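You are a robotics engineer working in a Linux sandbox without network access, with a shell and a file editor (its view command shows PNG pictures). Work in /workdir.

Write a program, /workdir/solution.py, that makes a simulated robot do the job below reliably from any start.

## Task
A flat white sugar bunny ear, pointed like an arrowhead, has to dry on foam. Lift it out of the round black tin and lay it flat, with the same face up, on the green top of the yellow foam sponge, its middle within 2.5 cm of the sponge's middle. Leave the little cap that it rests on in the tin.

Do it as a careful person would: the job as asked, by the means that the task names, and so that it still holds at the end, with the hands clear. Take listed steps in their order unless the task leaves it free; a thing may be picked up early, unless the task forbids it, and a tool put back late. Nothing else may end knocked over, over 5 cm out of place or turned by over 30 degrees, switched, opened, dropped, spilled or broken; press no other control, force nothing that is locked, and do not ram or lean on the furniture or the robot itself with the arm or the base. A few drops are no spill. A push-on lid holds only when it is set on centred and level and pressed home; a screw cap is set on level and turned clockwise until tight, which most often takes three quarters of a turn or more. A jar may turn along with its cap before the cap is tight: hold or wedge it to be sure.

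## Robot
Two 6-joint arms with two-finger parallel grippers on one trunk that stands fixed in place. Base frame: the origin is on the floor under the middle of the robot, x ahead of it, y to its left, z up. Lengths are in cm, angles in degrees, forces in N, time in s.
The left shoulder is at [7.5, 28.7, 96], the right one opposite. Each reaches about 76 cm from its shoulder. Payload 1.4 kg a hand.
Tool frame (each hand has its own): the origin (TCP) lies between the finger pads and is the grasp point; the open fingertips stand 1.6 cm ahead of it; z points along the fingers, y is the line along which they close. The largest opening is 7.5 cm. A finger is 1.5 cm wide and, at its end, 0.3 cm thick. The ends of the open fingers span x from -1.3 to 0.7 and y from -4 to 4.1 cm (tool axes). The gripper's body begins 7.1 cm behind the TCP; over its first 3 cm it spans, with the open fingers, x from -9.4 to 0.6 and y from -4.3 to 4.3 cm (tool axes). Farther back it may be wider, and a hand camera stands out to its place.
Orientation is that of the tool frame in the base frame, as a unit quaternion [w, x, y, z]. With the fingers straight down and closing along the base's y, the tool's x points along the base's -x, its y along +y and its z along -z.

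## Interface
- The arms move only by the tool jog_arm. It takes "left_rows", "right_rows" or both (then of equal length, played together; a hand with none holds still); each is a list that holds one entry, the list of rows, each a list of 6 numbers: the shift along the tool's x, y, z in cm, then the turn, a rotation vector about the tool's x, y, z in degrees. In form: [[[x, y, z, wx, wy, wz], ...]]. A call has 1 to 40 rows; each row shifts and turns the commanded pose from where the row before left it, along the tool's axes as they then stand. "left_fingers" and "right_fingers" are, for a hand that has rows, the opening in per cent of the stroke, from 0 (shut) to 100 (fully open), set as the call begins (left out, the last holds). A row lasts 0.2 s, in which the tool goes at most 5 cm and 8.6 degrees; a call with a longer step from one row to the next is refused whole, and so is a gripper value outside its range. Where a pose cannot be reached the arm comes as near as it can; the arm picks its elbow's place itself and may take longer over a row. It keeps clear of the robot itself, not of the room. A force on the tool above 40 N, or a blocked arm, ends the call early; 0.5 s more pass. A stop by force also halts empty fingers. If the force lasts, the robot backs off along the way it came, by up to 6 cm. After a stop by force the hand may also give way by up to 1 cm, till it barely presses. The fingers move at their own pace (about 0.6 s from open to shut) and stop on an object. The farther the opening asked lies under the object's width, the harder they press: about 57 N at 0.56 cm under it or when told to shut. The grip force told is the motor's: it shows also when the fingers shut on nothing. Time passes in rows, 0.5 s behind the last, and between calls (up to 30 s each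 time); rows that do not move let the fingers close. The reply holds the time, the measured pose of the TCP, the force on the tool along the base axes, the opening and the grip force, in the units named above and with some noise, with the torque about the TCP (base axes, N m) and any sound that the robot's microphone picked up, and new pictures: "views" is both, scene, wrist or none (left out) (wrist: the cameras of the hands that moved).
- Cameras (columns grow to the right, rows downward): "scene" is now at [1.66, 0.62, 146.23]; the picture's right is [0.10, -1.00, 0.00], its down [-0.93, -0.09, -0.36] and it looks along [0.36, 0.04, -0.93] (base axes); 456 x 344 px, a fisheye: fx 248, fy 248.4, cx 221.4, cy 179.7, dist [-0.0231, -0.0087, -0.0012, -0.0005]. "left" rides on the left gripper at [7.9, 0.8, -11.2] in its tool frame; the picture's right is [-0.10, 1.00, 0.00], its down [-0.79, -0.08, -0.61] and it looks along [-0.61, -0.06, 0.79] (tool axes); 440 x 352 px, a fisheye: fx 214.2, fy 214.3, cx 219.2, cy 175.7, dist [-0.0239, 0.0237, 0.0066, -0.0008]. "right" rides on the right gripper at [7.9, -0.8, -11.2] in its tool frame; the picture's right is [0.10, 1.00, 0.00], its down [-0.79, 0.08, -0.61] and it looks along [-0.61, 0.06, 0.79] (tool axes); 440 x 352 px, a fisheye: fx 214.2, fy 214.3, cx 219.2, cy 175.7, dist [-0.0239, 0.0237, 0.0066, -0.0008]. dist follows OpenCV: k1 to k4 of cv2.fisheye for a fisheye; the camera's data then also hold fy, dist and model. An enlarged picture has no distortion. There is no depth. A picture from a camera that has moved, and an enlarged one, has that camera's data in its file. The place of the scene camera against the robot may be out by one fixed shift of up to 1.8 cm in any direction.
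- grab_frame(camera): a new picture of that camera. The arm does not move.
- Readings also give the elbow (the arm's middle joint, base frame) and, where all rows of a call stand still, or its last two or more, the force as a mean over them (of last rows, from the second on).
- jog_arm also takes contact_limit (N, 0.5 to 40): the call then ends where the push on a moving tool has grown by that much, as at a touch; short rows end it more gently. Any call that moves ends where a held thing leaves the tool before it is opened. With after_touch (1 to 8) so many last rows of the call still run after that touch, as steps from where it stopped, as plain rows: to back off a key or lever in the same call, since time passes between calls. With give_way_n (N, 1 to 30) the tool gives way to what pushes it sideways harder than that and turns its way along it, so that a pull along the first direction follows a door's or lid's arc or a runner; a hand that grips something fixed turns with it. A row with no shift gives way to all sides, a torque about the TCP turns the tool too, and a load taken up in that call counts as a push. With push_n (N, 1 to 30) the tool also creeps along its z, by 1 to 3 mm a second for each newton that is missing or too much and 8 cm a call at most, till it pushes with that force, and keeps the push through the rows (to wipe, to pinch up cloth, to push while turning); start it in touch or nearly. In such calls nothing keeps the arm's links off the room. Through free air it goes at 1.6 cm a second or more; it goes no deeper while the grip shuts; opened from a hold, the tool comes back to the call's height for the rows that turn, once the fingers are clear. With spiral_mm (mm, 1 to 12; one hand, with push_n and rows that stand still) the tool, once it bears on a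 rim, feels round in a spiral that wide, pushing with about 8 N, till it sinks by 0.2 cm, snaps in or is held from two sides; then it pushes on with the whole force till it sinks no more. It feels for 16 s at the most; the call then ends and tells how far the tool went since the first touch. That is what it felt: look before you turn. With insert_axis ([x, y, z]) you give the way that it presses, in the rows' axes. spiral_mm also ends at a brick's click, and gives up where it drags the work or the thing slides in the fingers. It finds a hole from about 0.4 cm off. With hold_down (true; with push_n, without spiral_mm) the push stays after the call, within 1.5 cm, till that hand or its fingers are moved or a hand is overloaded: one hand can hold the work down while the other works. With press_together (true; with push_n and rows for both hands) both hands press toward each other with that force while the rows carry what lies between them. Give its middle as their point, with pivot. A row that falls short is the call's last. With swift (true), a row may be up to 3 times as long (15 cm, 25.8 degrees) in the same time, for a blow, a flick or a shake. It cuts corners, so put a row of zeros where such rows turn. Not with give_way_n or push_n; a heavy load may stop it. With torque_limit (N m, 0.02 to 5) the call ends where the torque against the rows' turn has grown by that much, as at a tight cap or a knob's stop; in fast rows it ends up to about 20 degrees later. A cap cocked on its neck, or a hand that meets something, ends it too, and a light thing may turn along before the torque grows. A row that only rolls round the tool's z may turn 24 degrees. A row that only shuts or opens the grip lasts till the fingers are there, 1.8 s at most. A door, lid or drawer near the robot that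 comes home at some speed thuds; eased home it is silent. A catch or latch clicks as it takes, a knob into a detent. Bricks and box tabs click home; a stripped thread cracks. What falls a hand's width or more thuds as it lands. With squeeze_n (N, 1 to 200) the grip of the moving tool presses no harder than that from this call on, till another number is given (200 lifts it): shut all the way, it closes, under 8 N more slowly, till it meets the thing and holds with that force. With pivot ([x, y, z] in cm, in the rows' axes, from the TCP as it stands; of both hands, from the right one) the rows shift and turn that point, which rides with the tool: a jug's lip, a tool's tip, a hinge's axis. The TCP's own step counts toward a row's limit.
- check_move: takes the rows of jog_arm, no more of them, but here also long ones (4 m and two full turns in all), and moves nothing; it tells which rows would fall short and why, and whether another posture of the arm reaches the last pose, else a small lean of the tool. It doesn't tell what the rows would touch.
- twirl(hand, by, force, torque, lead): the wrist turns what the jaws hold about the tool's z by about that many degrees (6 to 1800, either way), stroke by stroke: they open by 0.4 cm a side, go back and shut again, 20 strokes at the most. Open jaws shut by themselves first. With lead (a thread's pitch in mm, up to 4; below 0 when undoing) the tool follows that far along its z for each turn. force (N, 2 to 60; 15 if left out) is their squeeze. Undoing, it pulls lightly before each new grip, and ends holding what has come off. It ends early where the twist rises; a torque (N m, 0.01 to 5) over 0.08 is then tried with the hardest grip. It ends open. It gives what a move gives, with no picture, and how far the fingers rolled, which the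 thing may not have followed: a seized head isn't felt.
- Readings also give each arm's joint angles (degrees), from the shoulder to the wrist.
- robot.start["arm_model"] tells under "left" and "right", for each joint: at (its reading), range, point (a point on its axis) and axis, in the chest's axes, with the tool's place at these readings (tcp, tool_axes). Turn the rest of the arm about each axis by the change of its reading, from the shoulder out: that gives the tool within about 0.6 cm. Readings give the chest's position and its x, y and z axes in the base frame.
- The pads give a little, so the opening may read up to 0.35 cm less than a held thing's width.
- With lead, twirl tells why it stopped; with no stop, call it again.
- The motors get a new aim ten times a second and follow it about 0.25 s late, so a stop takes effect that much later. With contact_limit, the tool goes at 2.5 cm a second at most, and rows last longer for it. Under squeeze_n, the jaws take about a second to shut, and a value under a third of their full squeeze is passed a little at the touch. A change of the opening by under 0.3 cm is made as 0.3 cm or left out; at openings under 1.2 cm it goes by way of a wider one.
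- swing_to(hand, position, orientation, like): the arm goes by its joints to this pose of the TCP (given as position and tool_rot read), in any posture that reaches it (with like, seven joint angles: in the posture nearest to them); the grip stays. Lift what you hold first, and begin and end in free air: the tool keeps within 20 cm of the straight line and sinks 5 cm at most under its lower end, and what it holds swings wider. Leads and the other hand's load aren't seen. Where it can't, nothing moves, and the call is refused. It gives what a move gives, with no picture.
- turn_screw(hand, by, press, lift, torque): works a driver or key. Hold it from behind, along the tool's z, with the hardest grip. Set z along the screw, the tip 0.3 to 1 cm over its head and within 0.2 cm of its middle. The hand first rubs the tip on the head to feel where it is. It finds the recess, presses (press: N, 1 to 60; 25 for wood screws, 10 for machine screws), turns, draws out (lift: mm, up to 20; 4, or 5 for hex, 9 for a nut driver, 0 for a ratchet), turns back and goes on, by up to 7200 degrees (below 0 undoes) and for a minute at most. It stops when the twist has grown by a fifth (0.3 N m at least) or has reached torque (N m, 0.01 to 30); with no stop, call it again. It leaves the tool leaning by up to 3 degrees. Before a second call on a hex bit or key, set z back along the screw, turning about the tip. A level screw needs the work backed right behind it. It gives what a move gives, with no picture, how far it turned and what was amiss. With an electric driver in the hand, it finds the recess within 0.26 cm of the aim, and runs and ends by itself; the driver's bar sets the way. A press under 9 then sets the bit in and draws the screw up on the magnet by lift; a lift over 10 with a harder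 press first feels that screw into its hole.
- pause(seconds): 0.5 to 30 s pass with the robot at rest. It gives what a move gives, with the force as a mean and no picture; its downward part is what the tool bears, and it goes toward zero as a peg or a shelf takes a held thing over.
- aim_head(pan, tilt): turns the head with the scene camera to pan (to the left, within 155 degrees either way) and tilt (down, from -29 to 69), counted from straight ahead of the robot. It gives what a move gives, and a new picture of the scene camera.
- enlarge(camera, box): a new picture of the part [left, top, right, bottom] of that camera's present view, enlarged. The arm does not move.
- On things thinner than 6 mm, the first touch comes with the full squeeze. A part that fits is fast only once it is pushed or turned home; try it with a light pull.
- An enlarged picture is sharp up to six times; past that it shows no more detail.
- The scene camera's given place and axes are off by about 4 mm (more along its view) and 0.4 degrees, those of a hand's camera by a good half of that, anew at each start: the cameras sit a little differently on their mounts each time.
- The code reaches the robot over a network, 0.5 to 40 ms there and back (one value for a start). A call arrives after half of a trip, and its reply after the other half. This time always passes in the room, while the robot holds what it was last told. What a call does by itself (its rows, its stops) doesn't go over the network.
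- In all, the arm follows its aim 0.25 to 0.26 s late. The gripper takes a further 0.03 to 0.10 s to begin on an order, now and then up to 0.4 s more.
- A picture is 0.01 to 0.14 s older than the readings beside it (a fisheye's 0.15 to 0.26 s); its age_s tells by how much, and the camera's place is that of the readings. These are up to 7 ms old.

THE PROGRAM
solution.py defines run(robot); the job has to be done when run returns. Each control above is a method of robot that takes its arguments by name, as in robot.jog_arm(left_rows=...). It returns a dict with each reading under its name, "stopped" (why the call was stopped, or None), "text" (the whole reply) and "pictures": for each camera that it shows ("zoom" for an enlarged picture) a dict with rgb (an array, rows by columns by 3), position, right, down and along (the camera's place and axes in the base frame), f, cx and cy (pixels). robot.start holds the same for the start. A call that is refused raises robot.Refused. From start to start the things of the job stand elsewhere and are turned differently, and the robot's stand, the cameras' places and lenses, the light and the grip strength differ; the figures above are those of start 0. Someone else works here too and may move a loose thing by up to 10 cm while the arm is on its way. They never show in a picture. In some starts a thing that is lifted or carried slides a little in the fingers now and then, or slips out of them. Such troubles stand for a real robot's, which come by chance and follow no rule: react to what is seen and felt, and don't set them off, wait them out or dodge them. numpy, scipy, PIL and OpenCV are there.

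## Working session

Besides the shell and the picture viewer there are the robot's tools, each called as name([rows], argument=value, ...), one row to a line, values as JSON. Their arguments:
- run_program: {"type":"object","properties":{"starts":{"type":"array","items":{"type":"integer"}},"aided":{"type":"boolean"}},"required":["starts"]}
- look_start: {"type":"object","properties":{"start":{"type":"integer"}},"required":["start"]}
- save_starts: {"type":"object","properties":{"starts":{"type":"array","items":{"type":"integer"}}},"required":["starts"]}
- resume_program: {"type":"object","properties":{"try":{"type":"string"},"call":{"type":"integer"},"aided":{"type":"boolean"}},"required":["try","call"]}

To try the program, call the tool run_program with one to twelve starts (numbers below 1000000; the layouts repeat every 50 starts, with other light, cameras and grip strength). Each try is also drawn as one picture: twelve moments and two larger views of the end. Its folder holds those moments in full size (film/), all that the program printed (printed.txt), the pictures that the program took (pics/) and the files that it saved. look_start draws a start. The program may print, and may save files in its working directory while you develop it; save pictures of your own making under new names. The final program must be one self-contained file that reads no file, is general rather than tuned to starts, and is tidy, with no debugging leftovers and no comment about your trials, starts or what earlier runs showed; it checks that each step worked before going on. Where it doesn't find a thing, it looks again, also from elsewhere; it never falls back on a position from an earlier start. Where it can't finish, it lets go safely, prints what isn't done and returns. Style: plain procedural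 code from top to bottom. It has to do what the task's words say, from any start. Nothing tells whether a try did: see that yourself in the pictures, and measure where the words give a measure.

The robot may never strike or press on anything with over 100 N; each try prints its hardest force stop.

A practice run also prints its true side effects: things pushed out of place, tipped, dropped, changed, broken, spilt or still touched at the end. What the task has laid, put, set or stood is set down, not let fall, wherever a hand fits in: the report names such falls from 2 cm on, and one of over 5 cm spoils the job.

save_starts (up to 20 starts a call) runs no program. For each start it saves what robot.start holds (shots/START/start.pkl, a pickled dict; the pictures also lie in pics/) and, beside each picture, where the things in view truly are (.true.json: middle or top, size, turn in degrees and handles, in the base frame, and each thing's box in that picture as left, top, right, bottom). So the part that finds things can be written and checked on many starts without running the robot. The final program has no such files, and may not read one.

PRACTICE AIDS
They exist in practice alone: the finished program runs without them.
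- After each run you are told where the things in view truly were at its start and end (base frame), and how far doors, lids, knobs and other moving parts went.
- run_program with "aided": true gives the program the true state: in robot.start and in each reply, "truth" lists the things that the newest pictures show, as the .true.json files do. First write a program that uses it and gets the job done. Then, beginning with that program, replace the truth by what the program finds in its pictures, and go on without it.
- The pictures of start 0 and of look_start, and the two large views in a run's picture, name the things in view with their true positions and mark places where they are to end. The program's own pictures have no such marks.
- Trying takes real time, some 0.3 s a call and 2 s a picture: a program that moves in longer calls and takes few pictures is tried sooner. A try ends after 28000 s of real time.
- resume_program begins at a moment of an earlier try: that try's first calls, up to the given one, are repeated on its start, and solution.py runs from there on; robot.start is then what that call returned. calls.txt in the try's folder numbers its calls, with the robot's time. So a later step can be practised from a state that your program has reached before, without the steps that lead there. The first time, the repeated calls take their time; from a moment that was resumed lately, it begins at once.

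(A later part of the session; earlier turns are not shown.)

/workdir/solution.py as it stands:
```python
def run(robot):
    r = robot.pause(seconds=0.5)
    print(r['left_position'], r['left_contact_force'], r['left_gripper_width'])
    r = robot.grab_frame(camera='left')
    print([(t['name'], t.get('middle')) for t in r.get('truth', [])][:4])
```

```bash
cd /workdir && wc -l dev/main.py && sed -n 1,480p dev/main.py
```

```text
979 dev/main.py
"""Lift the sugar bunny ear off its cap in the tin and lay it on the sponge.

Lengths are in cm.  Places are given in the frame of the scene camera's map of
the table top; each hand finds its true pose in that map with its own camera.
The ear's pose is the middle of its underside (x, y, z), then its yaw, nose-up
pitch and roll in radians.
"""
import cv2
import numpy as np
from scipy.ndimage import map_coordinates
from scipy.optimize import least_squares
from scipy.spatial.transform import Rotation
np.set_printoptions(suppress=True, precision=2, linewidth=200)  # DBG

# The things of the job.
TABLE_Z = 76.0
TIN_RADIUS, RIM_Z, TIN_FLOOR_Z, CAP_TOP_Z = 10.4, TABLE_Z + 7.5, TABLE_Z + 0.4, TABLE_Z + 1.5
SPONGE_SIZE, SPONGE_TOP_Z = np.array([9.0, 6.0]), TABLE_Z + 3.2
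CAP_RADIUS, EAR_THICKNESS = 1.35, 0.4
EAR_TAPER = 0.295
EAR_RIM = (1.735, 1.045, 0.17)      # outlines: half length, half width, height above the underside
PINK_INSET = (1.23, 0.737, 0.4)

# How far each part of the ear's pose may stray from the guess, per pixel of misfit.
FAR_OFF = np.array([9, 9, 0.01, 3, 0.01, 0.01])
LYING = np.array([9, 9, 30, 3, 0.008, 0.008])
HELD = np.array([9, 9, 30, 3, 0.1, 0.1])

# The gripper and the arm; points are in tool axes.
STROKE, SQUEEZE = 7.5, 4.0
DEEP, SHALLOW = 0.55, 0.0           # how far the fingertips aim past the ear: in the air, on a flat top
TIP = np.array([0.6, 0.0, 1.62])    # midway between the fingertips' corners on the camera's side
TIP_SPAN = 8.36                     # over the open fingers' backs, 0.8 cm behind their ends
HAND_BALLS = np.array(                # the hand as balls (x, y, z, radius), the camera first
    [(8.6, 0, -12.2, 2.1), (5.0, 0, -12.5, 1.2), (2.0, 0, -12.5, 1.2), (-4.4, 0, -12, 3.3)]
    + [(x, side * y, z, radius) for side in (-1, 1) for x, y, z, radius in (
        (-0.2, 2.2, 0.2, 0.7), (-1.0, 2.4, -2.3, 1.4), (-3.3, 2.6, -3.3, 1.2), (-1.3, 3.2, -5.8, 2.1),
        (-4.8, 3.2, -5.8, 2.1), (-8.3, 3.2, -6.6, 2.1), (-0.9, 2.8, -8.6, 1.6))])
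WRIST, WRIST_LINK, UPPER_ARM, FOREARM = np.array([-4.4, 0, -16.67]), 7.37, 26.4, 25.2
BEND_LIMIT, ROLL_LIMIT = 102, 118

UP, FARTHEST_X = np.array([0.0, 0.0, 1.0]), 78
CARRY_Z, TAKER_TILT = RIM_Z + 3.5, np.radians(25)
MAP_CORNER, MAP_SHAPE, MAP_STEP = np.array([14.0, -56.0]), (600, 930), 0.12


# ---------------------------------------------------------------- cameras

def camera_axes(pic):
    return np.array([pic['right'], pic['down'], pic['along']])


def stretch(pic, angle):
    return 1 + sum(k * angle ** (2 * i + 2) for i, k in enumerate(pic['dist']))


def project(pic, points):
    """Pixel columns and rows of points in space."""
    x, y, z = np.moveaxis((np.asarray(points) - pic['position']) @ camera_axes(pic).T, -1, 0)
    if 'dist' in pic:
        radius = np.maximum(np.hypot(x, y), 1e-9)
        angle = np.minimum(np.arctan2(radius, z), 1.5)
        scale = angle * stretch(pic, angle) / radius
    else:
        scale = 1 / np.maximum(z, 1e-3)
    return np.stack([pic['cx'] + pic['f'] * x * scale,
                     pic['cy'] + pic.get('fy', pic['f']) * y * scale], -1)


def on_level(pic, pixels, z):
    """Where the rays of pixels meet the level z."""
    flat = (np.asarray(pixels, float) - [pic['cx'], pic['cy']]) / [pic['f'], pic.get('fy', pic['f'])]
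    if 'dist' in pic:
        radius = np.maximum(np.linalg.norm(flat, axis=-1, keepdims=True), 1e-9)
        flat *= np.tan(np.minimum(radius / stretch(pic, radius), 1.5)) / radius
    rays = np.concatenate([flat, np.ones_like(flat[..., :1])], -1) @ camera_axes(pic)
    return pic['position'] + rays * (z - pic['position'][2]) / np.minimum(rays[..., 2:], -1e-3)


def sample(pic, points):
    """The picture's colours at a grid of points in space; black outside the picture."""
    pixels = np.clip(project(pic, points), -9, 9999).astype(np.float32)
    return cv2.remap(pic['rgb'], pixels[..., 0], pixels[..., 1], cv2.INTER_CUBIC)


def map_points(cells, z):
    xy = MAP_CORNER + MAP_STEP * np.asarray(cells, float)
    return np.concatenate([xy, np.full_like(xy[..., :1], z)], -1)


def map_grid(z):
    return map_points(np.stack(np.meshgrid(*map(np.arange, MAP_SHAPE)), -1), z)


def top_view(pics, z):
    """The pictures laid together on the level z, as seen from straight above."""
    points = map_grid(z)
    view, best = np.zeros(points.shape, np.uint8), np.zeros(points.shape[:2])
    for pic in pics:
        pixels = project(pic, points)
        inside = np.minimum(pixels, np.array(pic['rgb'].shape[1::-1]) - 1 - pixels).min(-1) - 1
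        view[inside > best] = sample(pic, points)[inside > best]
        best = np.maximum(best, inside)
    return view


def enlarge_at(robot, camera, lens, point, half):
    """An enlarged picture about a point; lens is the camera's whole view as it now stands."""
    size = np.array(lens['rgb'].shape[1::-1])
    middle = np.clip(np.round(project(lens, point)), half, size - half)
    box = [int(v) for v in (*(middle - half), *(middle + half))]
    return robot.enlarge(camera=camera, box=box)['pictures']['zoom']


# ---------------------------------------------------------------- finding the ear

def heading(yaw):
    return np.array([np.cos(yaw), np.sin(yaw), 0.0])


def turn_by(vector):
    return cv2.Rodrigues(np.array(vector, float))[0]


def apart(a, b):
    """The level distance between places."""
    return np.linalg.norm(a[..., :2] - b[..., :2], axis=-1)


def outline(pose, shape):
    """Points round the ear's rim or its pink inset."""
    length, width, height = shape
    t = np.linspace(0, 2 * np.pi, 72, endpoint=False)
    points = np.c_[length * np.cos(t), width * np.sin(t) * (1 - EAR_TAPER * np.cos(t)), 0 * t + height]
    return pose[:3] + Rotation.from_euler('ZYX', pose[3:] * [1, -1, 1]).apply(points)


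def egg_guesses(pic, mask, shape, level):
    """Poses on a level that lay the shape over blobs of about its size, each with the blob's size."""
    mask = cv2.morphologyEx(mask.astype(np.uint8), cv2.MORPH_OPEN, np.ones((2, 2)))
    for contour in cv2.findContours(mask, cv2.RETR_LIST, cv2.CHAIN_APPROX_NONE)[0]:
        if len(contour) < 16:
            continue
        edge = on_level(pic, contour[:, 0], level + shape[2])
        origin = edge.mean(0)
        ring = (edge - origin)[:, :2].astype(np.float32)
        area = cv2.contourArea(ring)
        size = np.sqrt(area / (np.pi * shape[0] * shape[1]))
        if not 0.62 < size < 1.55 or area < 0.85 * cv2.contourArea(cv2.convexHull(ring)):
            continue
        centre, _, angle = cv2.fitEllipse(ring)
        for yaw in np.radians(angle + np.array([90, 270])):
            middle = origin + [*centre, 0] + shape[0] * EAR_TAPER / 4 * heading(yaw)
            yield np.array([*middle[:2], level, yaw, 0, 0]), size


def pinkness(pic):
    rgb = cv2.GaussianBlur(pic['rgb'].astype(np.float32), (0, 0), 0.7)
    return (rgb[..., 0] - rgb[..., 1:].mean(-1)) / (rgb[..., 0] + 5)


def whiteness(pic):
    return np.log(cv2.GaussianBlur(pic['rgb'][..., 2].astype(np.float32), (0, 0), 0.7) + 15)


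def read_off(image, pixels):
    return map_coordinates(image, [pixels[..., 1], pixels[..., 0]], order=1, mode='nearest', output=float)


def inset_edges(pic, pink, lines):
    """Where each line across the inset's outline turns from pink to white, and whether it does."""
    profile = read_off(pink, lines)
    inner = profile[:, :8].mean(1)
    outer = np.minimum(np.median(profile[:, -12:], 1), profile[:, -12:].min(1) + 0.03)
    step = np.argmax(profile < ((inner + outer) / 2)[:, None], 1) - 0.5
    green = read_off(pic['rgb'][..., 1], lines)
    return step, (inner - outer > 0.05) & (outer < 0.27) & (green[:, 24:32].mean(1) > green[:, 9:17].mean(1))


def rim_edges(pic, white, lines):
    """Where each line across the ear's rim darkens most sharply, and whether that is an edge."""
    profile = read_off(white, lines)
    fall = profile[:, :-8] - profile[:, 8:]
    return fall.argmax(1) + 4, fall.max(1) > 0.3


def fit_outline(pic, image, shape, pose, leeway):
    """Fit the rim or the inset, each part of pose held by its leeway; gives a 0..1 score and the pose."""
    first = pose
    for _ in range(6):
        pixels = project(pic, outline(pose, shape))
        along = np.roll(pixels, -1, 0) - np.roll(pixels, 1, 0)
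        normals = along[:, ::-1] * [1, -1] / np.maximum(np.linalg.norm(along, axis=1), 1e-6)[:, None]
        normals *= np.sign(np.sum(normals * (pixels - pixels.mean(0))))
        stride = normals * max(0.0043 * np.sqrt(cv2.contourArea(pixels.astype(np.float32))), 0.35 * (shape is EAR_RIM))
        lines = pixels[:, None] + np.arange(-20, 21)[:, None] * stride[:, None]
        steps, found = (rim_edges if shape is EAR_RIM else inset_edges)(pic, image, lines)
        edges = pixels + (steps[:, None] - 20) * stride
        if found.sum() < 20:
            return 0, pose

        def misses(trial):
            gaps = np.sum((project(pic, outline(trial, shape)) - edges) * normals, 1)
            return np.r_[gaps[found], (trial - first) / leeway]
        pose = least_squares(misses, pose, loss='soft_l1', f_scale=0.7, xtol=1e-5).x
    cm_per_pixel = np.linalg.norm(pose[:3] - pic['position']) / pic['f']
    near = max(0.7, (0.04 if shape is EAR_RIM else 0.025) / cm_per_pixel)
    return np.sum(np.abs(misses(pose)[:-6]) < near) / len(found), pose


def fit_ear(pic, shape, level, leeway):
    """The best fit of the ear's white rim or of its pink inset near a level: (score, pose)."""
    if shape is EAR_RIM:
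        image = whiteness(pic)
        masks = (image > np.log(least) for least in (120, 90, 160, 65, 200, 235, 50))
    else:
        image, lit = pinkness(pic), pic['rgb'][..., 1:].min(-1) > 20
        masks = ((image > least) & lit for least in (0.2, 0.15, 0.25, 0.11, 0.3, 0.08))
    best_score, best = 0, None
    for mask in masks:
        for pose, size in egg_guesses(pic, mask, shape, level):
            if leeway is not FAR_OFF:
                pose[:3] = pic['position'] + (pose[:3] - pic['position']) / size
            score, pose = fit_outline(pic, image, shape, pose, leeway)
            if score > best_score and pose[0] < FARTHEST_X and abs(pose[2] - level) < 4:
                best_score, best = score, pose
        if best_score > 0.85:
            break
    return best_score, best


def shows_pink(pic, ear):
    """Whether the ear's upper face is pinker than its border, and not merely browner as in a shadow."""
    red, green, blue = np.moveaxis(cv2.GaussianBlur(pic['rgb'].astype(np.float32), (0, 0), 0.7), -1, 0)
    magenta, inset = (red + blue - 2 * green) / (red + 5), outline(ear, PINK_INSET)
    middle = inset.mean(0)
    inner, border = (read_off(magenta, project(pic, middle + (inset - middle) * k)) for k in (0.7, 1.2))
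    print('      pink', (np.percentile(inner, 75) - np.median(border)).round(2))  # DBG
    return np.percentile(inner, 75) - np.median(border) > 0.045


# ---------------------------------------------------------------- finding the rest

def greenness(pics, z):
    view = cv2.GaussianBlur(top_view(pics, z), (0, 0), 1.5).astype(np.float32)
    return (view[..., 1] - np.maximum(view[..., 0], view[..., 2])) / (view[..., 1] + 10)


def find_sponge(pics):
    """The middle of the sponge's green top and the yaw of its long side, or None."""
    green = greenness(pics, SPONGE_TOP_Z)
    best, best_miss = None, 2.5
    for least in (0.12, 0.18, 0.24):
        mask = cv2.morphologyEx((green > least).astype(np.uint8), cv2.MORPH_OPEN, np.ones((5, 5)))
        for contour in cv2.findContours(mask, cv2.RETR_EXTERNAL, cv2.CHAIN_APPROX_SIMPLE)[0]:
            centre, sides, angle = cv2.minAreaRect(contour)
            miss = np.abs(np.sort(sides)[::-1] * MAP_STEP - SPONGE_SIZE).sum()
            if miss < best_miss and cv2.contourArea(cv2.convexHull(contour)) > 0.8 * np.prod(sides):
                yaw = np.radians(angle + 90 * (sides[0] < sides[1]))
                best, best_miss = np.r_[map_points(centre, SPONGE_TOP_Z), yaw], miss
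    return best


def find_tin(pics):
    """The middle of the tin's rim, or None: a circle of edges round a plain inside."""
    shade = np.log(cv2.GaussianBlur(top_view(pics, RIM_Z)[..., 0].astype(np.float32), (0, 0), 1.0) + 10)
    dx, dy = cv2.Sobel(shade, -1, 1, 0) / 8, cv2.Sobel(shade, -1, 0, 1) / 8
    strength = dx ** 2 + dy ** 2 + 0.01 ** 2
    x, y = np.meshgrid(*[np.arange(-92, 93) * MAP_STEP] * 2)
    ring = np.abs(np.hypot(x, y) - TIN_RADIUS + 0.15) < 0.25
    disc = np.hypot(x, y) < TIN_RADIUS - 1
    angle = 2 * np.arctan2(y, x)
    edged = (cv2.filter2D((dx ** 2 - dy ** 2) / strength, -1, ring * np.cos(angle) / ring.sum())
             + cv2.filter2D(2 * dx * dy / strength, -1, ring * np.sin(angle) / ring.sum()))
    plain = cv2.filter2D((strength < 0.02 ** 2).astype(np.float32), -1, disc / disc.sum())
    _, score, _, cell = cv2.minMaxLoc(edged * plain)
    print('      tin score', round(score, 2), np.sort((edged * plain)[apart(map_grid(0), map_points(cell, 0)) > 5])[-1].round(2))  # DBG
    return map_points(cell, RIM_Z) if score > 0.3 else None


def find_cap(pics, tin):
    """The middle of the green cap's top in the tin, or None."""
    level = CAP_TOP_Z - 0.3
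    green = (greenness(pics, level) > 0.12) & (apart(map_grid(level), tin) < TIN_RADIUS - 0.3)
    patch = cv2.dilate(green.astype(np.uint8), np.ones((19, 19)))
    count, labels = cv2.connectedComponents(patch)
    if count < 2:
        return None
    cells = np.argwhere(green & (labels == np.bincount(labels[green]).argmax()))[:, ::-1]
    centre, radius = cv2.minEnclosingCircle(cells.astype(np.float32))
    print('      cap area', round(len(cells) * MAP_STEP ** 2, 1), 'r', round(radius * MAP_STEP, 2), map_points(centre, CAP_TOP_Z))  # DBG
    return map_points(centre, CAP_TOP_Z) if len(cells) * MAP_STEP ** 2 > 3 else None


def bare_spots(view):
    """Places where the table is bare for some way round: reddish grain and nothing green or pale."""
    red, green, blue = np.moveaxis(cv2.GaussianBlur(view.astype(np.float32), (0, 0), 3), -1, 0)
    grain = red > 1.35 * green + 3
    if not grain.any():
        return []
    other = (green > 1.15 * red + 3) | (blue > 2.2 * np.median(blue[grain]))
    reach = cv2.getStructuringElement(cv2.MORPH_ELLIPSE, (75, 75))
    bare = cv2.erode((cv2.morphologyEx(grain.astype(np.uint8), cv2.MORPH_CLOSE, reach) > 0) * ~other * np.uint8(1), reach)
    return map_grid(TABLE_Z)[::16, ::16][bare[::16, ::16] > 0]


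def grain_marks(view):
    points, marks = cv2.SIFT_create(contrastThreshold=0.01).detectAndCompute(view[..., 0].copy(), None)
    return np.array([point.pt for point in points]), marks


# ---------------------------------------------------------------- knowing where a hand is

def tool_axes(yaw, tilt):
    """Fingers closing level and across the heading yaw, leant forward from straight down by tilt."""
    (cy, ct), (sy, st) = np.cos([yaw, tilt]), np.sin([yaw, tilt])
    return np.array([[-cy * ct, -sy, cy * st], [-sy * ct, cy, sy * st], [-st, 0, -ct]])


def read_pose(reply, name):
    w, x, y, z = reply[name + '_tool_rot']
    return np.array(reply[name + '_position'], float), Rotation.from_quat([x, y, z, w]).as_matrix()


def new_hand(start, name):
    """What is known of a hand; 'shift' and 'twist' at its wrist lead from its read pose to its true one."""
    position, axes = read_pose(start, name)
    lens = start['pictures'][name]
    pivot, shoulder = np.array(start['arm_model'][name]['point'][:2]) + start['chest position']
    return {'name': name, 'side': 1 if name == 'left' else -1,
            'pivot': np.array([*pivot[:2], shoulder[2]]), 'shoulder_out': apart(pivot, shoulder),
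            'read': (position, axes), 'aim': (position, axes), 'width': STROKE,
            'shift': np.zeros(3), 'twist': np.zeros(3), 'tip': TIP, 'tip_seen': False, 'frame': np.eye(3), 'lens': lens,
            'eye': axes.T @ (lens['position'] - position), 'eye_axes': camera_axes(lens) @ axes}


def bearing(hand, point):
    return np.arctan2(*(point - hand['pivot'])[1::-1])


def wrist_roll(hand, wrist, axes):
    across = heading(bearing(hand, wrist) + np.pi / 2) @ axes
    return np.arctan2(across[0], across[1])


def twist_at(hand, wrist, axes):
    """The twist as a turn in tool axes; it arises before the last joint, so it does not roll with the tool."""
    return turn_by(hand['twist'] @ turn_by([0, 0, wrist_roll(hand, wrist, axes)]))


def true_pose(hand):
    """The place of the fingertips and the tool's axes, in the frame that the hand works in."""
    position, axes = hand['read']
    wrist = position + axes @ WRIST + hand['shift']
    axes = axes @ twist_at(hand, wrist, axes)
    return (wrist + axes @ (hand['tip'] - WRIST)) @ hand['frame'], hand['frame'].T @ axes


def pose_to_read(hand, tip, axes):
    tip, axes = hand['frame'] @ tip, hand['frame'] @ axes
    wrist = tip + axes @ (WRIST - hand['tip'])
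    rough = axes @ twist_at(hand, wrist, axes).T
    axes = axes @ twist_at(hand, wrist, rough).T
    return wrist - hand['shift'] - axes @ WRIST, axes


def placed(hand, pic):
    """A hand camera's picture with the camera's true place and axes."""
    tip, axes = true_pose(hand)
    right, down, along = hand['eye_axes'] @ axes.T
    return dict(pic, position=tip + axes @ (hand['eye'] - hand['tip']), right=right, down=down, along=along)


def take_in(hand, pic):
    """Update the hand's read pose from its picture, whose data are finer than the readings."""
    axes = Rotation.from_matrix(camera_axes(pic).T @ hand['eye_axes']).as_matrix()
    hand['read'] = pic['position'] - axes @ hand['eye'], axes
    return placed(hand, pic)


def close_up(robot, hand, point, half=36):
    return take_in(hand, enlarge_at(robot, hand['name'], placed(hand, hand['lens']), point, half))


def locate_hand(robot, hand, scene):
    """Match the table's grain to the map to learn the hand's true pose; gives the picture or None."""
    pic = robot.grab_frame(camera=hand['name'])['pictures'][hand['name']]
    seen = take_in(hand, pic)
    cells, marks = grain_marks(top_view([seen], TABLE_Z))
    if len(cells) < 30:
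        return None
    map_cells, map_marks = scene['grain']
    pairs = [(a.queryIdx, a.trainIdx) for a, b in cv2.BFMatcher().knnMatch(marks, map_marks, k=2)
             if a.distance < 0.8 * b.distance]
    if len(pairs) < 30:
        print('      NOT located', len(pairs))  # DBG
        return None
    here, there = cells[[a for a, _ in pairs]], map_cells[[b for _, b in pairs]]
    agree = cv2.findHomography(here, there, cv2.RANSAC, 3)[1].ravel() > 0
    if agree.sum() < 30:
        print('      NOT located', len(pairs), agree.sum())  # DBG
        return None
    pixels, points = project(seen, map_points(here[agree], TABLE_Z)), map_points(there[agree], TABLE_Z)

    known = np.r_[hand['shift'], hand['twist']]
    leeway = np.repeat([0.5, 0.025], 3) * (0.7 if known.any() else 5)

    def misses(x):
        gaps = project(placed(dict(hand, shift=x[:3], twist=x[3:]), pic), points) - pixels
        return np.r_[gaps.ravel(), (x - known) / leeway]
    fit = least_squares(misses, known, loss='soft_l1', f_scale=0.5)
    if np.linalg.norm(fit.x[:3]) > 5 or np.linalg.norm(fit.x[3:]) > np.radians(14):
        print('      NOT located', fit.x)  # DBG
        return None
    hand.update(shift=fit.x[:3], twist=fit.x[3:])
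    print('      located', hand['name'], agree.sum(), fit.x[:3], np.degrees(fit.x[3:]), 'tip', true_pose(hand)[0])  # DBG
    return placed(hand, pic)


def see_fingertip(robot, hand, side):
    """Where one open finger shows on the tool's plane through TIP: (y of its back, z of its end)."""
    step = 0.008
    y, z = np.meshgrid(side * (STROKE / 2 + np.arange(-0.8, 1.6, step)), np.arange(3.4, -1.4, -step))
    tip, axes = true_pose(hand)
    pic = close_up(robot, hand, tip + axes @ ([TIP[0], side * STROKE / 2, 1.0] - hand['tip']))
    tip, axes = true_pose(hand)
    grey = sample(pic, tip + (np.stack([0 * y + TIP[0], y, z], -1) - hand['tip']) @ axes.T).mean(-1)
    dark, light = np.percentile(grey, [3, 70])
    count, labels, stats, _ = cv2.connectedComponentsWithStats((grey < (dark + light) / 2).astype(np.uint8))
    if count < 2 or light < 2 * dark + 20:
        return None
    finger = labels == 1 + np.argmax(stats[1:, cv2.CC_STAT_AREA])
    end = np.argmax(finger.sum(1) >= 5)
    rows = np.arange(end + round(0.3 / step), end + round(1.3 / step))
    if end < 5 or rows[-1] >= len(finger):
        return None
    back = y[0, -1 - np.argmax(finger[rows, ::-1], 1)]
    if np.std(back - np.polyval(np.polyfit(rows, back, 1), rows)) > 0.01:
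        return None
    return np.array([back.mean(), z[end, 0]])


def locate_fingertips(robot, hand):
    """Measure the fingertips' place before the hand's camera, against the bright room."""
    for yaw, tilt in ((0, 68), (25, 70), (-20, 65), (15, 80), (-10, 55)):
        if hand['tip_seen']:
            break
        move(robot, hand, np.array([44, 42 * hand['side'], 103]),
             tool_axes(np.radians(yaw) * hand['side'], np.radians(tilt)), step=4.0)
        set_fingers(robot, hand, STROKE)
        ends = [see_fingertip(robot, hand, side) for side in (-1, 1)]
        if ends[0] is not None and ends[1] is not None:
            seen = np.array([TIP[0], *(ends[0] + ends[1]) / 2])
            tip = hand['eye'] + (seen - hand['eye']) * TIP_SPAN / (ends[1][0] - ends[0][0])
            print('      tips', hand['name'], yaw, tilt, tip)  # DBG
            if np.linalg.norm(tip - TIP) < 1.4:
                hand['tip'], hand['tip_seen'] = tip, True
    return hand['tip_seen']


# ---------------------------------------------------------------- moving a hand

def jog(robot, hand, rows, **options):
    """Play rows and let the hand come to rest; False if the call ended early."""
    name = hand['name']
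    reply = robot.jog_arm(**{name + '_rows': [rows + [[0.0] * 6] * 2]}, **options)
    hand['read'], hand['width'] = read_pose(reply, name), reply[name + '_gripper_width']
    if reply['stopped'] or 'out of reach' in reply['text']:
        print('The', name, 'hand stopped early:', reply['stopped'] or 'out of reach')
        print('      ', [l for l in reply['text'].split('\n') if not l.startswith(('left_', 'right_', 'chest', 'head'))], reply[name + '_joint angles'], 'tip', true_pose(hand)[0], 'slack', slack(hand, *true_pose(hand)), slack(hand, *true_pose(dict(hand, read=hand['aim']))))  # DBG
        hand['aim'] = hand['read']
        return False
    return True


def aim_at(robot, hand, position, axes, step=3.0):
    """Shift the commanded pose along a straight line, by at most step cm a row."""
    start, now = hand['aim']
    turn = Rotation.from_matrix(now.T @ axes).as_rotvec()
    count = int(max(1, np.ceil(np.linalg.norm(position - start) / step),
```

```bash
cd /workdir && sed -n 480,1000p dev/main.py
```

```text
    count = int(max(1, np.ceil(np.linalg.norm(position - start) / step),
                    np.ceil(np.degrees(np.linalg.norm(turn)) / (2 * step))))
    rows = []
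    for _ in range(count):
        rows.append(np.r_[now.T @ (position - start) / count, np.degrees(turn) / count].tolist())
        now = now @ turn_by(turn / count)
    hand['aim'] = position, axes
    return all(jog(robot, hand, rows[i:i + 38]) for i in range(0, count, 38))


def move(robot, hand, tip, axes, step=3.0):
    """Send the fingertips to a pose; they stop up to a centimetre short of it."""
    return aim_at(robot, hand, *pose_to_read(hand, tip, axes), step)


def nudge(robot, hand, tip, axes, step):
    """Add what the fingertips lack of a pose to the command, which makes up for the arm's lag."""
    position, wanted = pose_to_read(hand, tip, axes)
    (read, read_axes), (aim, aim_axes) = hand['read'], hand['aim']
    return aim_at(robot, hand, aim + position - read, wanted @ read_axes.T @ aim_axes, step)


def set_fingers(robot, hand, width, squeeze=200):
    options = {hand['name'] + '_fingers': 100 * width / STROKE, 'squeeze_n': squeeze}
    return jog(robot, hand, [[0.0] * 6] * 3, **options)


def rise(robot, hand, step=2.0):
    """Bring the fingertips straight up, clear of the tin's rim."""
    tip, axes = true_pose(hand)
    return tip[2] > CARRY_Z - 1 or move(robot, hand, above(hand, tip, axes, CARRY_Z + 0.8), axes, step)


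def ease(robot, hand, toward):
    """Go to a high pose on a bearing from the shoulder where all joints are far from their ends."""
    tip = np.array([*(hand['pivot'] + 46 * heading(toward))[:2], RIM_Z + 14])
    return move(robot, hand, tip, tool_axes(toward, np.radians(55)), 3.5)


def travel(robot, hand, tip, axes, step):
    """Move above the things: straight, or else by way of an easy pose."""
    if move(robot, hand, tip, axes, step):
        return True
    ease(robot, hand, bearing(hand, true_pose(hand)[0]))
    return move(robot, hand, tip, axes, step)


def park(robot, hand):
    """Take the hand up and away to its side, out of the scene camera's view of the table."""
    for _ in range(3):
        rise(robot, hand)
        if true_pose(hand)[0][2] > RIM_Z + 1 and travel(
                robot, hand, np.array([27, 46 * hand['side'], 100]), tool_axes(0, np.radians(15)), 4.0):
            return


# ---------------------------------------------------------------- choosing poses

def slack(hand, tip, axes):
    """How far the arm stays from its limits at a pose; three degrees count as a centimetre."""
    position, axes = pose_to_read(hand, tip, axes)
    wrist = position + axes @ WRIST - hand['pivot']
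    out = heading(np.arctan2(wrist[1], wrist[0]))
    lean = np.arctan2(axes[:, 2] @ out, -axes[2, 2])
    ahead = wrist @ out - hand['shoulder_out'] - WRIST_LINK * np.sin(lean)
    above = wrist[2] + WRIST_LINK * np.cos(lean)
    span = np.hypot(ahead, above)
    forearm = np.arctan2(above, ahead) - np.arccos(
        min(1, (span ** 2 + FOREARM ** 2 - UPPER_ARM ** 2) / (2 * span * FOREARM)))
    roll = wrist_roll(hand, wrist + hand['pivot'], axes)
    return min(UPPER_ARM + FOREARM - span, span - 15, (BEND_LIMIT - 90 - np.degrees(forearm - lean)) / 3,
               (ROLL_LIMIT - abs(np.degrees(roll))) / 3)


def to_wall(points, tin):
    return np.hypot(apart(points, tin) - TIN_RADIUS + 0.15, np.maximum(points[:, 2] - RIM_Z, 0))


def to_sponge(points, sponge):
    local = (points - sponge[:3]) @ turn_by(sponge[3] * UP)
    return np.linalg.norm(np.maximum(np.c_[np.abs(local[:, :2]) - SPONGE_SIZE / 2, local[:, 2]], 0), axis=1)


def clearance(tip, axes, scene):
    """How far the hand stays from the tin and the sponge, and its camera from the table."""
    balls, radii = tip + (HAND_BALLS[:, :3] - TIP) @ axes.T, HAND_BALLS[:, 3]
    gaps = to_wall(balls, scene['tin'])
    if tip[2] < SPONGE_TOP_Z - 1.5:
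        gaps = np.minimum(gaps, to_sponge(balls, scene['sponge']))
    return min((gaps - radii).min(), balls[0, 2] - radii[0] - TABLE_Z)


def in_sight(ear, eye, scene):
    """Whether a camera at eye sees the ear past the tin and the sponge."""
    line = np.linspace(ear[:3] + EAR_THICKNESS * UP, eye, 50)[3:]
    return to_wall(line, scene['tin']).min() > 0.4 and to_sponge(line, scene['sponge']).min() > 0.2


def above(hand, tip, axes, z):
    """The place at the level z on the way up from tip, drawn in where the arm's reach is short."""
    top = np.array([*tip[:2], z])
    return top - heading(bearing(hand, tip)) * np.clip(2.5 - slack(hand, top, axes), 0, 0.35 * abs(z - tip[2]))


def tightness(hand, tip, axes, scene):
    """A cost that grows as a pose, or the way up from it, nears the arm's limits or a thing."""
    reach = slack(hand, tip, axes)
    room = clearance(tip, axes, scene) if reach > 0.7 else 0
    if room > 0.25:
        top = above(hand, tip, axes, CARRY_Z)
        reach = min(reach, slack(hand, top, axes))
        room = min(room, *(clearance(tip + (top - tip) * part, axes, scene) for part in (0.3, 0.6)))
    return 1.5 / (reach - 0.4) + 2.6 / room ** 2 if reach > 0.7 and room > 0.25 else np.inf


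def grip(ear, yaw, tilt, depth):
    """Where the fingertips' corners go to have the ear in the middle of the pads, and the width they meet."""
    rim = outline(ear, EAR_RIM)
    across = rim @ heading(yaw + np.pi / 2)
    touch = rim[[across.argmin(), across.argmax()]].mean(0)
    sunk, slope = depth + 0.2, max(np.tan(tilt), 0.01)
    behind = (min(sunk / slope, 1.3) - sunk * slope) / 2
    return np.array([*touch[:2], ear[2] - depth]) - behind * heading(yaw), np.ptp(across)


def cap_in_way(tip, yaw, width, cap):
    """How deep the fingertips' path cuts into the bare cap."""
    path = np.array([tip + ahead * heading(yaw) + side * (width / 2 + out) * heading(yaw + np.pi / 2)
                     for ahead in (0, 0.7, 1.4) for side in (-1, 1) for out in (0, 0.9)])
    return 0 if cap is None else max(0, CAP_RADIUS + 0.4 - apart(path, cap).min())


def grasp_options(hand, ear, scene):
    """Ways to take the ear: (cost, turn of the hand from the ear's yaw, tilt).

    The cap is wider than the ear but shorter, so on the cap the ear is taken by its two ends;
    off a flat top it is best taken by its long sides."""
    raised = scene['depth'] == DEEP
    options = []
    for square in (90, 270) if raised else (0, 90, 180, 270):
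        for skew in (0, -8, 8, -16, 16, -24, 24) if square % 180 else (0, -15, 15, -30, 30, -45, 45):
            for lean in np.arange(0, 46, 2.5):
                turn, tilt = np.radians([square + skew, lean])
                tip, width = grip(ear, ear[3] + turn, tilt, scene['depth'])
                axes = tool_axes(ear[3] + turn, tilt)
                cost = tightness(hand, tip, axes, scene)
                if cost < np.inf:
                    eye = tip + axes @ (hand['eye'] - TIP)
                    cost += sum(2 * (not in_sight(ear, eye + height * UP, scene)) for height in (0, 1, 2, 4, 7, 12))
                    cost += abs(skew) / 8 + 8 * cap_in_way(tip, ear[3] + turn, width, scene['cap'])
                    cost += ((lean - 20) / 12) ** 2 if raised else ((lean - 10) / 12) ** 2 + lean * (square % 180) / 700
                    options.append((cost, turn, tilt))
    return options


def lay_options(hand, spot, scene):
    """Ways to bring the ear to a spot, or a little short of it: (cost, place, yaw, tilt)."""
    toward = bearing(hand, spot[:3])
    options = []
    for short in (0, 0.8, 1.6):
        place = spot[:3] - short * heading(toward)
        for swing in range(-60, 61, 15):
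            for tilt in np.radians(np.arange(8, 63, 3)):
                yaw = toward + np.radians(swing)
                cost = tightness(hand, place - 0.5 * heading(yaw), tool_axes(yaw, tilt), scene)
                if cost < np.inf:
                    options.append((cost + (swing / 40) ** 2 + 2 * short ** 2, place, yaw, tilt))
        if len(options) > 12:
            break
    return options


def best_lay(lays, grasp_tilt):
    """The cheapest way to lay an ear that was taken at grasp_tilt, and its cost; tipping it costs."""
    costs = [lay[0] + (np.degrees(lay[3] - grasp_tilt) / 14) ** 2
             if abs(lay[3] - grasp_tilt) < np.radians(43) else np.inf for lay in lays]
    return (min(costs), lays[np.argmin(costs)]) if costs else (np.inf, None)


def best_grasp(hand, ear, spot, scene):
    """The cheapest grasp from which this hand can go on to the spot: (cost, turn, tilt)."""
    grasps, lays = grasp_options(hand, ear, scene), lay_options(hand, spot, scene)
    onward = {tilt: best_lay(lays, tilt)[0] for tilt in {grasp[2] for grasp in grasps}}
    return min([(cost + onward[tilt], turn, tilt) for cost, turn, tilt in grasps], default=(np.inf, 0, 0))


def relay_spot(hands, scene):
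    """A bare spot on the table that both hands reach with ease, or None."""
    spots = [spot for spot in scene['bare'] if apart(spot, scene['tin']) > TIN_RADIUS + 6
             and apart(spot, scene['sponge']) > 11]
    return min(spots, default=None, key=lambda spot: max(apart(spot, hand['pivot']) for hand in hands)
               + 0.2 * apart(spot, scene['ear']))


def plan(hands, scene):
    """The hand and the spot for the ear's next move: the sponge, or else a stop on the way to it."""
    for spot in (scene['sponge'], relay_spot(hands, scene)):
        if spot is not None and (spot is scene['sponge'] or apart(spot, scene['ear']) > 3):
            costs = [best_grasp(hand, scene['ear'], spot, scene)[0] for hand in hands]
            print('   plan', spot, np.array(costs))  # DBG
            if min(costs) < np.inf:
                return hands[np.argmin(costs)], spot
    return None, None


# ---------------------------------------------------------------- the steps of the job

def find_ear(scene, pics, leeway):
    """Look for the ear in pictures and set it on the level of what it lies on."""
    fits = [(*fit_ear(pic, shape, CAP_TOP_Z, leeway), pic) for shape in (PINK_INSET, EAR_RIM) for pic in pics]
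    score, ear, pic = max(fits, key=lambda fit: fit[0])
    print('      ear scores', np.array([fit[0] for fit in fits]))  # DBG
    if score < 0.76:
        return
    pixel = project(pic, ear[:3])
    level = CAP_TOP_Z if scene['cap'] is None else TIN_FLOOR_Z
    if to_sponge(on_level(pic, pixel[None], SPONGE_TOP_Z), scene['sponge'])[0] == 0:
        level = SPONGE_TOP_Z
    elif apart(on_level(pic, pixel, level), scene['tin']) > TIN_RADIUS:
        level = TABLE_Z
    scene.update(ear=np.r_[on_level(pic, pixel, level), ear[3], 0, 0], depth=DEEP if level == CAP_TOP_Z else SHALLOW)


def look_over_table(robot, pan, tilt):
    """What the scene camera shows of the table and the things; None without the tin or the sponge."""
    lens = robot.aim_head(pan=pan, tilt=tilt)['pictures']['scene']
    pics = [enlarge_at(robot, 'scene', lens, [48, y, TABLE_Z], 75) for y in (-27, 0, 27)]
    tin, sponge, view = find_tin(pics), find_sponge(pics), top_view(pics, TABLE_Z)
    if tin is None or sponge is None:
        print('The', 'tin' if tin is None else 'sponge', 'is not seen.')
        return None
    scene = {'tin': tin, 'sponge': sponge, 'cap': find_cap(pics, tin), 'ear': None,
             'grain': grain_marks(view), 'bare': bare_spots(view)}
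    find_ear(scene, pics, FAR_OFF)
    print('   scene tin', scene['tin'], 'sponge', scene['sponge'], 'ear', scene['ear'], scene.get('pink_up'))  # DBG
    return scene


def look_by_hand(robot, hand, scene):
    """Look into the places that the tin and the sponge hide from the scene camera."""
    for thing, back in ((scene['tin'], 8), (scene['sponge'], 0), (scene['tin'], -8)):
        toward = bearing(hand, thing[:3])
        for roll in (-100, 100):
            axes = tool_axes(toward, np.radians(35)) @ turn_by(np.radians(roll) * UP)
            eye = np.array([*thing[:2], CARRY_Z + 15]) - back * heading(toward)
            tip = eye + axes @ (hand['tip'] - hand['eye'])
            if scene['ear'] is None and slack(hand, tip, axes) > 1 and move(robot, hand, tip, axes, 4.0):
                pic = locate_hand(robot, hand, scene)
                if pic is not None:
                    find_ear(scene, [pic], LYING)
    park(robot, hand)


def survey(robot, hands):
    """Take the hands away and find the things, with the head and then the hands; None if one is missing."""
    for hand in hands:
        park(robot, hand)
    scene = None
    for pan, tilt in ((0, 55), (14, 64), (-14, 46)):
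        seen = look_over_table(robot, pan, tilt)
        scene = scene if seen is None else seen
        if scene is not None and scene['ear'] is not None:
            break
    if scene is None:
        return None
    for hand in hands:
        locate_hand(robot, hand, scene)
        if scene['ear'] is None:
            look_by_hand(robot, hand, scene)
    return None if scene['ear'] is None else scene


def approach(robot, hand, scene, spot):
    """Come down over the ear in stages, looking at each; gives (ear, turn, tilt) or None."""
    ear = scene['ear']
    _, turn, tilt = best_grasp(hand, ear, spot, scene)
    seen_close = False
    for stage, z in enumerate((CARRY_Z + 2, CARRY_Z + 1, ear[2] + 6, ear[2] + 3)):
        axes = tool_axes(ear[3] + turn, tilt)
        tip, width = grip(ear, ear[3] + turn, tilt, scene['depth'])
        if not (travel if stage < 2 else move)(robot, hand, above(hand, tip, axes, z), axes, 3.0):
            return None
        if stage == 0:
            locate_hand(robot, hand, scene)
        elif stage == 1:
            set_fingers(robot, hand, width + 1.3)
        pic = close_up(robot, hand, ear[:3])
        score, seen = fit_ear(pic, PINK_INSET, ear[2], LYING)
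        if score < 0.6:
            score, seen = fit_ear(pic, EAR_RIM, ear[2], LYING)
        print('   approach', round(z, 1), seen, round(score, 2))  # DBG
        if score < 0.45 or np.linalg.norm(seen[:3] - ear[:3]) > 2.5:
            if stage in (0, 3) and not seen_close and in_sight(ear, pic['position'], scene):
                print('The ear is not where it was seen.')
                return None
            continue
        seen_close = stage >= 2
        scene['pink_up'] |= shows_pink(pic, seen)
        hand['shift'] = hand['shift'] + ear[:3] - seen[:3]
        turn += np.pi * round((ear[3] - seen[3]) / np.pi)
        ear = np.r_[ear[:3], seen[3:]]
        if stage == 0:
            cost, turn, tilt = best_grasp(hand, ear, spot, scene)
            print('   grasp', hand['name'], round(cost, 2), np.degrees([turn, tilt]))  # DBG
            if cost == np.inf:
                return None
    return ear, turn, tilt


def track(robot, hand, ear, leeway, within):
    """The ear's pose as the hand's camera now shows its pink inset near the given pose, or None."""
    score, seen = fit_ear(close_up(robot, hand, ear[:3]), PINK_INSET, ear[2], leeway)
    print('      see', seen, round(score, 2), 'w', hand['width'], 'tip-ear', true_pose(hand)[0] - (ear if score < 0.6 else seen)[:3])  # DBG
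    return seen if score > 0.6 and np.linalg.norm(seen[:3] - ear[:3]) < within else None


def pinch(robot, hand, ear, yaw, tilt, depth, leeway):
    """Lower the fingertips on either side of the ear and shut them.

    Gives the ear's mid-level rim about the fingertips, in tool axes, or None."""
    for height in (1.4, 1.1, 1.1, 1.1, 0.5, -0.1, -0.1, -0.1):
        tip = true_pose(hand)[0]
        goal, width = grip(ear, yaw, tilt, depth)
        if height == 1.1 and apart(goal, tip) < 0.2:
            continue
        if height < 0 and tip[2] < goal[2] + 0.12:
            break
        goal[2] = min(goal[2] + height, tip[2])
        if not nudge(robot, hand, goal, tool_axes(yaw, tilt), 0.5):
            return None
        seen = track(robot, hand, ear, leeway, 0.7)
        ear = ear if seen is None else seen
    set_fingers(robot, hand, 0, SQUEEZE)
    for _ in range(5):
        if hand['width'] > width + 0.05:    # the fingertips bear too hard on the top to slide over it
            tip, axes = true_pose(hand)
            print('      stalled', hand['width'], width, tip - ear[:3])  # DBG
            nudge(robot, hand, tip + 0.2 * UP, axes, 0.5)
    track(robot, hand, ear, leeway, 0.7)  # DBG
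    if not (1.8 < hand['width'] < 2.4 or -0.55 < hand['width'] - width < 0.35):
        print('The fingers did not close on the ear alone.')
        return None
    tip, axes = true_pose(hand)
    rim = (outline(ear, (*EAR_RIM[:2], EAR_THICKNESS / 2)) - tip) @ axes
    return rim - [0, rim[:, 1].mean(), 0]


def holding(hand):
    return hand['width'] > 1.2


def lift(robot, hand):
    """Raise the held ear clear of the tin's rim; False if it stays behind."""
    tip, axes = true_pose(hand)
    nudge(robot, hand, above(hand, tip, axes, tip[2] + 3.2), axes, 0.7)
    print('   lifted', hand['width'])  # DBG
    if holding(hand):
        move(robot, hand, above(hand, tip, axes, CARRY_Z), axes, 2.0)
    print('   risen', hand['width'], true_pose(hand)[0])  # DBG
    return holding(hand) and true_pose(hand)[0][2] > RIM_Z + 1.5


def take_over(robot, hand, ear, yaw):
    """Come up to the ear that the other hand holds and pinch it between that hand's fingers."""
    for height in (8, 5, 3):
        tip, width = grip(ear, yaw, TAKER_TILT, DEEP)
        if not move(robot, hand, tip + height * UP, tool_axes(yaw, TAKER_TILT)):
            return None
        if height == 8:
            set_fingers(robot, hand, width + 1.3)
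        ear = track(robot, hand, ear, HELD, 3.0)
        if ear is None:
            print('The pink face does not show on the other side.')
            return None
    return pinch(robot, hand, ear, yaw, TAKER_TILT, DEEP, HELD)


def turn_over(robot, giver, taker, rim, tilt):
    """Hold the ear up on edge and let the other hand take it from its pink side; gives its rim there."""
    side = taker['side']
    swing, quarter = turn_by(np.radians(15) * side * UP), turn_by([side * np.pi / 2, 0, 0])
    ease(robot, taker, np.radians(20) * side)
    ease(robot, giver, np.radians(30) * side)
    taken = None
    if move(robot, giver, np.array([45, 20 * side, RIM_Z + 11]), swing @ quarter @ tool_axes(0, tilt)) and holding(giver):
        taker['frame'] = swing @ quarter.T
        tip, axes = true_pose(giver)
        points = (tip + rim @ axes.T) @ taker['frame']
        middle = points.mean(0)
        ear = np.r_[middle - EAR_THICKNESS / 2 * UP, np.arctan2(*(points[0] - middle)[1::-1]), 0, 0]
        taken = take_over(robot, taker, ear, side * np.pi / 2)
        taker['frame'] = np.eye(3)
    empty, full = (taker, giver) if taken is None else (giver, taker)
    set_fingers(robot, empty, 5.0)
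    tip, axes = true_pose(empty)
    move(robot, empty, tip - axes[:, 2] * max(0, 7 - np.linalg.norm(tip - true_pose(full)[0])), axes, 1.5)
    ease(robot, empty, np.radians(20) * empty['side'])
    park(robot, empty)
    ease(robot, full, np.radians(30) * empty['side'])
    return taken


def follow_sponge(robot, hand, scene, low):
    """Check the sponge's place from above it, or else with the head; True if the hand has to come again."""
    pic = locate_hand(robot, hand, scene)
    sponge = None if pic is None else find_sponge([pic])
    print('      sponge', sponge, 'w', hand['width'])  # DBG
    if sponge is not None and apart(sponge, scene['sponge']) > (2.5 if low else 1.2):
        scene['sponge'][:] = sponge
        return True
    if sponge is None and not low and not scene.get('looked again'):
        scene['looked again'] = True
        ease(robot, hand, np.radians(20) * hand['side'])
        seen = look_over_table(robot, 0, 55)
        if seen is not None:
            scene['sponge'][:] = seen['sponge']
        return True
    return False


def lay(robot, hand, scene, spot, rim, grasp_tilt):
    """Carry the ear to the spot and let it go just above it; pressing would shove the light sponge."""
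    low = False
    for _ in range(10):
        cost, way = best_lay(lay_options(hand, spot, scene), grasp_tilt)
        if cost == np.inf:
            return False
        _, place, yaw, tilt = way
        print('   lay', round(cost, 2), place, np.degrees([yaw, tilt]))  # DBG
        axes = tool_axes(yaw, tilt)
        about = rim @ axes.T
        goal = place - [*about.mean(0)[:2], min(about[:, 2].min() - EAR_THICKNESS / 2, 0)]
        there = (move if low else travel)(
            robot, hand, above(hand, goal, axes, goal[2] + 2.5 if low else CARRY_Z), axes, 2.5)
        if not holding(hand):
            return False
        if spot is not scene['sponge']:
            locate_hand(robot, hand, scene)
        elif follow_sponge(robot, hand, scene, low):
            there = False
        if there and low:
            break
        low = there
        if not there:
            rise(robot, hand)
    for height in (1.0, 0.3, 0.3, 0.3, 0.3):
        nudge(robot, hand, goal + height * UP, axes, 0.5)
        print('      down', true_pose(hand)[0] - goal, hand['width'])  # DBG
        if not holding(hand):
            return False
        if true_pose(hand)[0][2] < goal[2] + 0.5:
            set_fingers(robot, hand, hand['width'] + 1.6)
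            return True
    return False


def move_ear(robot, hands, scene, face_known):
    """Take the ear one move toward the sponge; tells whether it is 'untouched', 'laid' or 'loose'."""
    scene['pink_up'] = face_known
    hand, spot = plan(hands, scene)
    if hand is None:
        print('Neither hand can get at the ear.')
        return 'untouched'
    other = hands[hand is hands[0]]
    way = approach(robot, hand, scene, spot) if locate_fingertips(robot, hand) else None
    if way is None:
        return 'untouched'
    ear, turn, tilt = way
    if not scene['pink_up']:
        locate_fingertips(robot, other)
    rim = pinch(robot, hand, ear, ear[3] + turn, tilt, scene['depth'], LYING)
    if rim is not None and lift(robot, hand):
        if not scene['pink_up']:
            taken = turn_over(robot, hand, other, rim, tilt)
            if taken is not None:
                hand, rim, tilt, spot, scene['pink_up'] = other, taken, TAKER_TILT, scene['sponge'], True
        for place in (spot, relay_spot(hands, scene), ear[:3]):
            if place is not None and holding(hand) and lay(robot, hand, scene, place, rim, tilt):
                return 'laid' if scene['pink_up'] else 'loose'
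    set_fingers(robot, hand, 4.7)
    return 'loose'


def run(robot):
    hands = [new_hand(robot.start, name) for name in ('left', 'right')]
    state = 'as found'
    for attempts_left in range(8, -1, -1):
        scene = survey(robot, hands)
        if scene is None:
            print('Not done: the ear, the tin or the sponge could not be found.')
            return
        if state == 'laid' and apart(scene['ear'], scene['sponge']) < 2.1:
            print('Done: the ear lies on the sponge, %.1f cm from its middle.' % apart(scene['ear'], scene['sponge']))
            if scene['cap'] is None:
                print('The cap could not be seen in the tin.')
            return
        if attempts_left:
            outcome = move_ear(robot, hands, scene, face_known=state != 'loose')
            state = state if outcome == 'untouched' else outcome
    print('Not done: the ear has not been laid face up on the middle of the sponge.')
```

```bash
cd /workdir && cat dev/mk.py && python dev/mk.py && wc -l solution.py && cat dev/p_drop.py
```

```text
"""solution.py = a dev program with its prints sent to log.txt and its close-ups kept for tests."""
import sys
s=open('dev/main.py').read()+''.join('\n\n'+open(f).read() for f in sys.argv[1:])
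s=s.replace('def run(robot):','def job(robot):')
s+='''

def run(robot):
    import builtins, traceback, pickle
    out, shots = [], []
    def log(*a):
        line = ' '.join(str(x) for x in a)
        out.append(line)
        if line[:1].isupper():
            builtins.print(line[:150])
    plain = close_up
    def kept(robot, hand, point, *a, **k):
        pic = plain(robot, hand, point, *a, **k)
        shots.append(dict(pic, rgb=cv2.imencode('.png', pic['rgb'])[1], point=np.array(point), tip=true_pose(hand), width=hand['width'], line=len(out)))
        return pic
    globals().update(print=log, close_up=kept)
    if 'patch' in globals():
        patch(robot)
    try:
        job(robot)
    except Exception:
        log('Crash', traceback.format_exc()[-140:])
        out.append(traceback.format_exc())
    open('log.txt', 'w').write('\\n'.join(out) + '\\n')
    pickle.dump(shots, open('shots.pkl', 'wb'))
'''
open('solution.py','w').write(s)
1004 solution.py
def patch(robot):
    plain_lay, flags = lay, {'first': True}
    rng = np.random.default_rng(SEED + int(robot.start['pictures']['scene']['rgb'].sum() % 9973))
    def my_lay(robot, hand, scene, spot, rim, tilt):
        if not flags['first']:
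            return plain_lay(robot, hand, scene, spot, rim, tilt)
        flags['first'] = False
        _, (_, place, yaw, t) = best_lay(lay_options(hand, spot, scene), tilt)
        tip, axes = true_pose(hand)
        goal, turn = np.r_[place[:2], CARRY_Z], Rotation.from_matrix(axes.T @ tool_axes(yaw, t)).as_rotvec()
        u = rng.uniform(0.0, 0.9)
        move(robot, hand, tip + (goal - tip) * u, axes @ turn_by(turn * u))
        now = hand['aim'][1]
        step = now.T @ (goal - tip) / np.linalg.norm(goal - tip) * 2
        spin = rng.uniform(-4, 4, 3)
        robot.jog_arm(**{hand['name'] + '_rows': [[[*step, *spin]] * 2], hand['name'] + '_fingers': 60})
        hand['aim'] = hand['aim'][0] + now @ step * 2, now @ turn_by(np.radians(spin) * 2)
        jog(robot, hand, [])
        hand['width'] = 0
        print('Dropped at', round(u, 2), true_pose(hand)[0])
        return False
    globals().update(lay=my_lay)
SEED = 0
```

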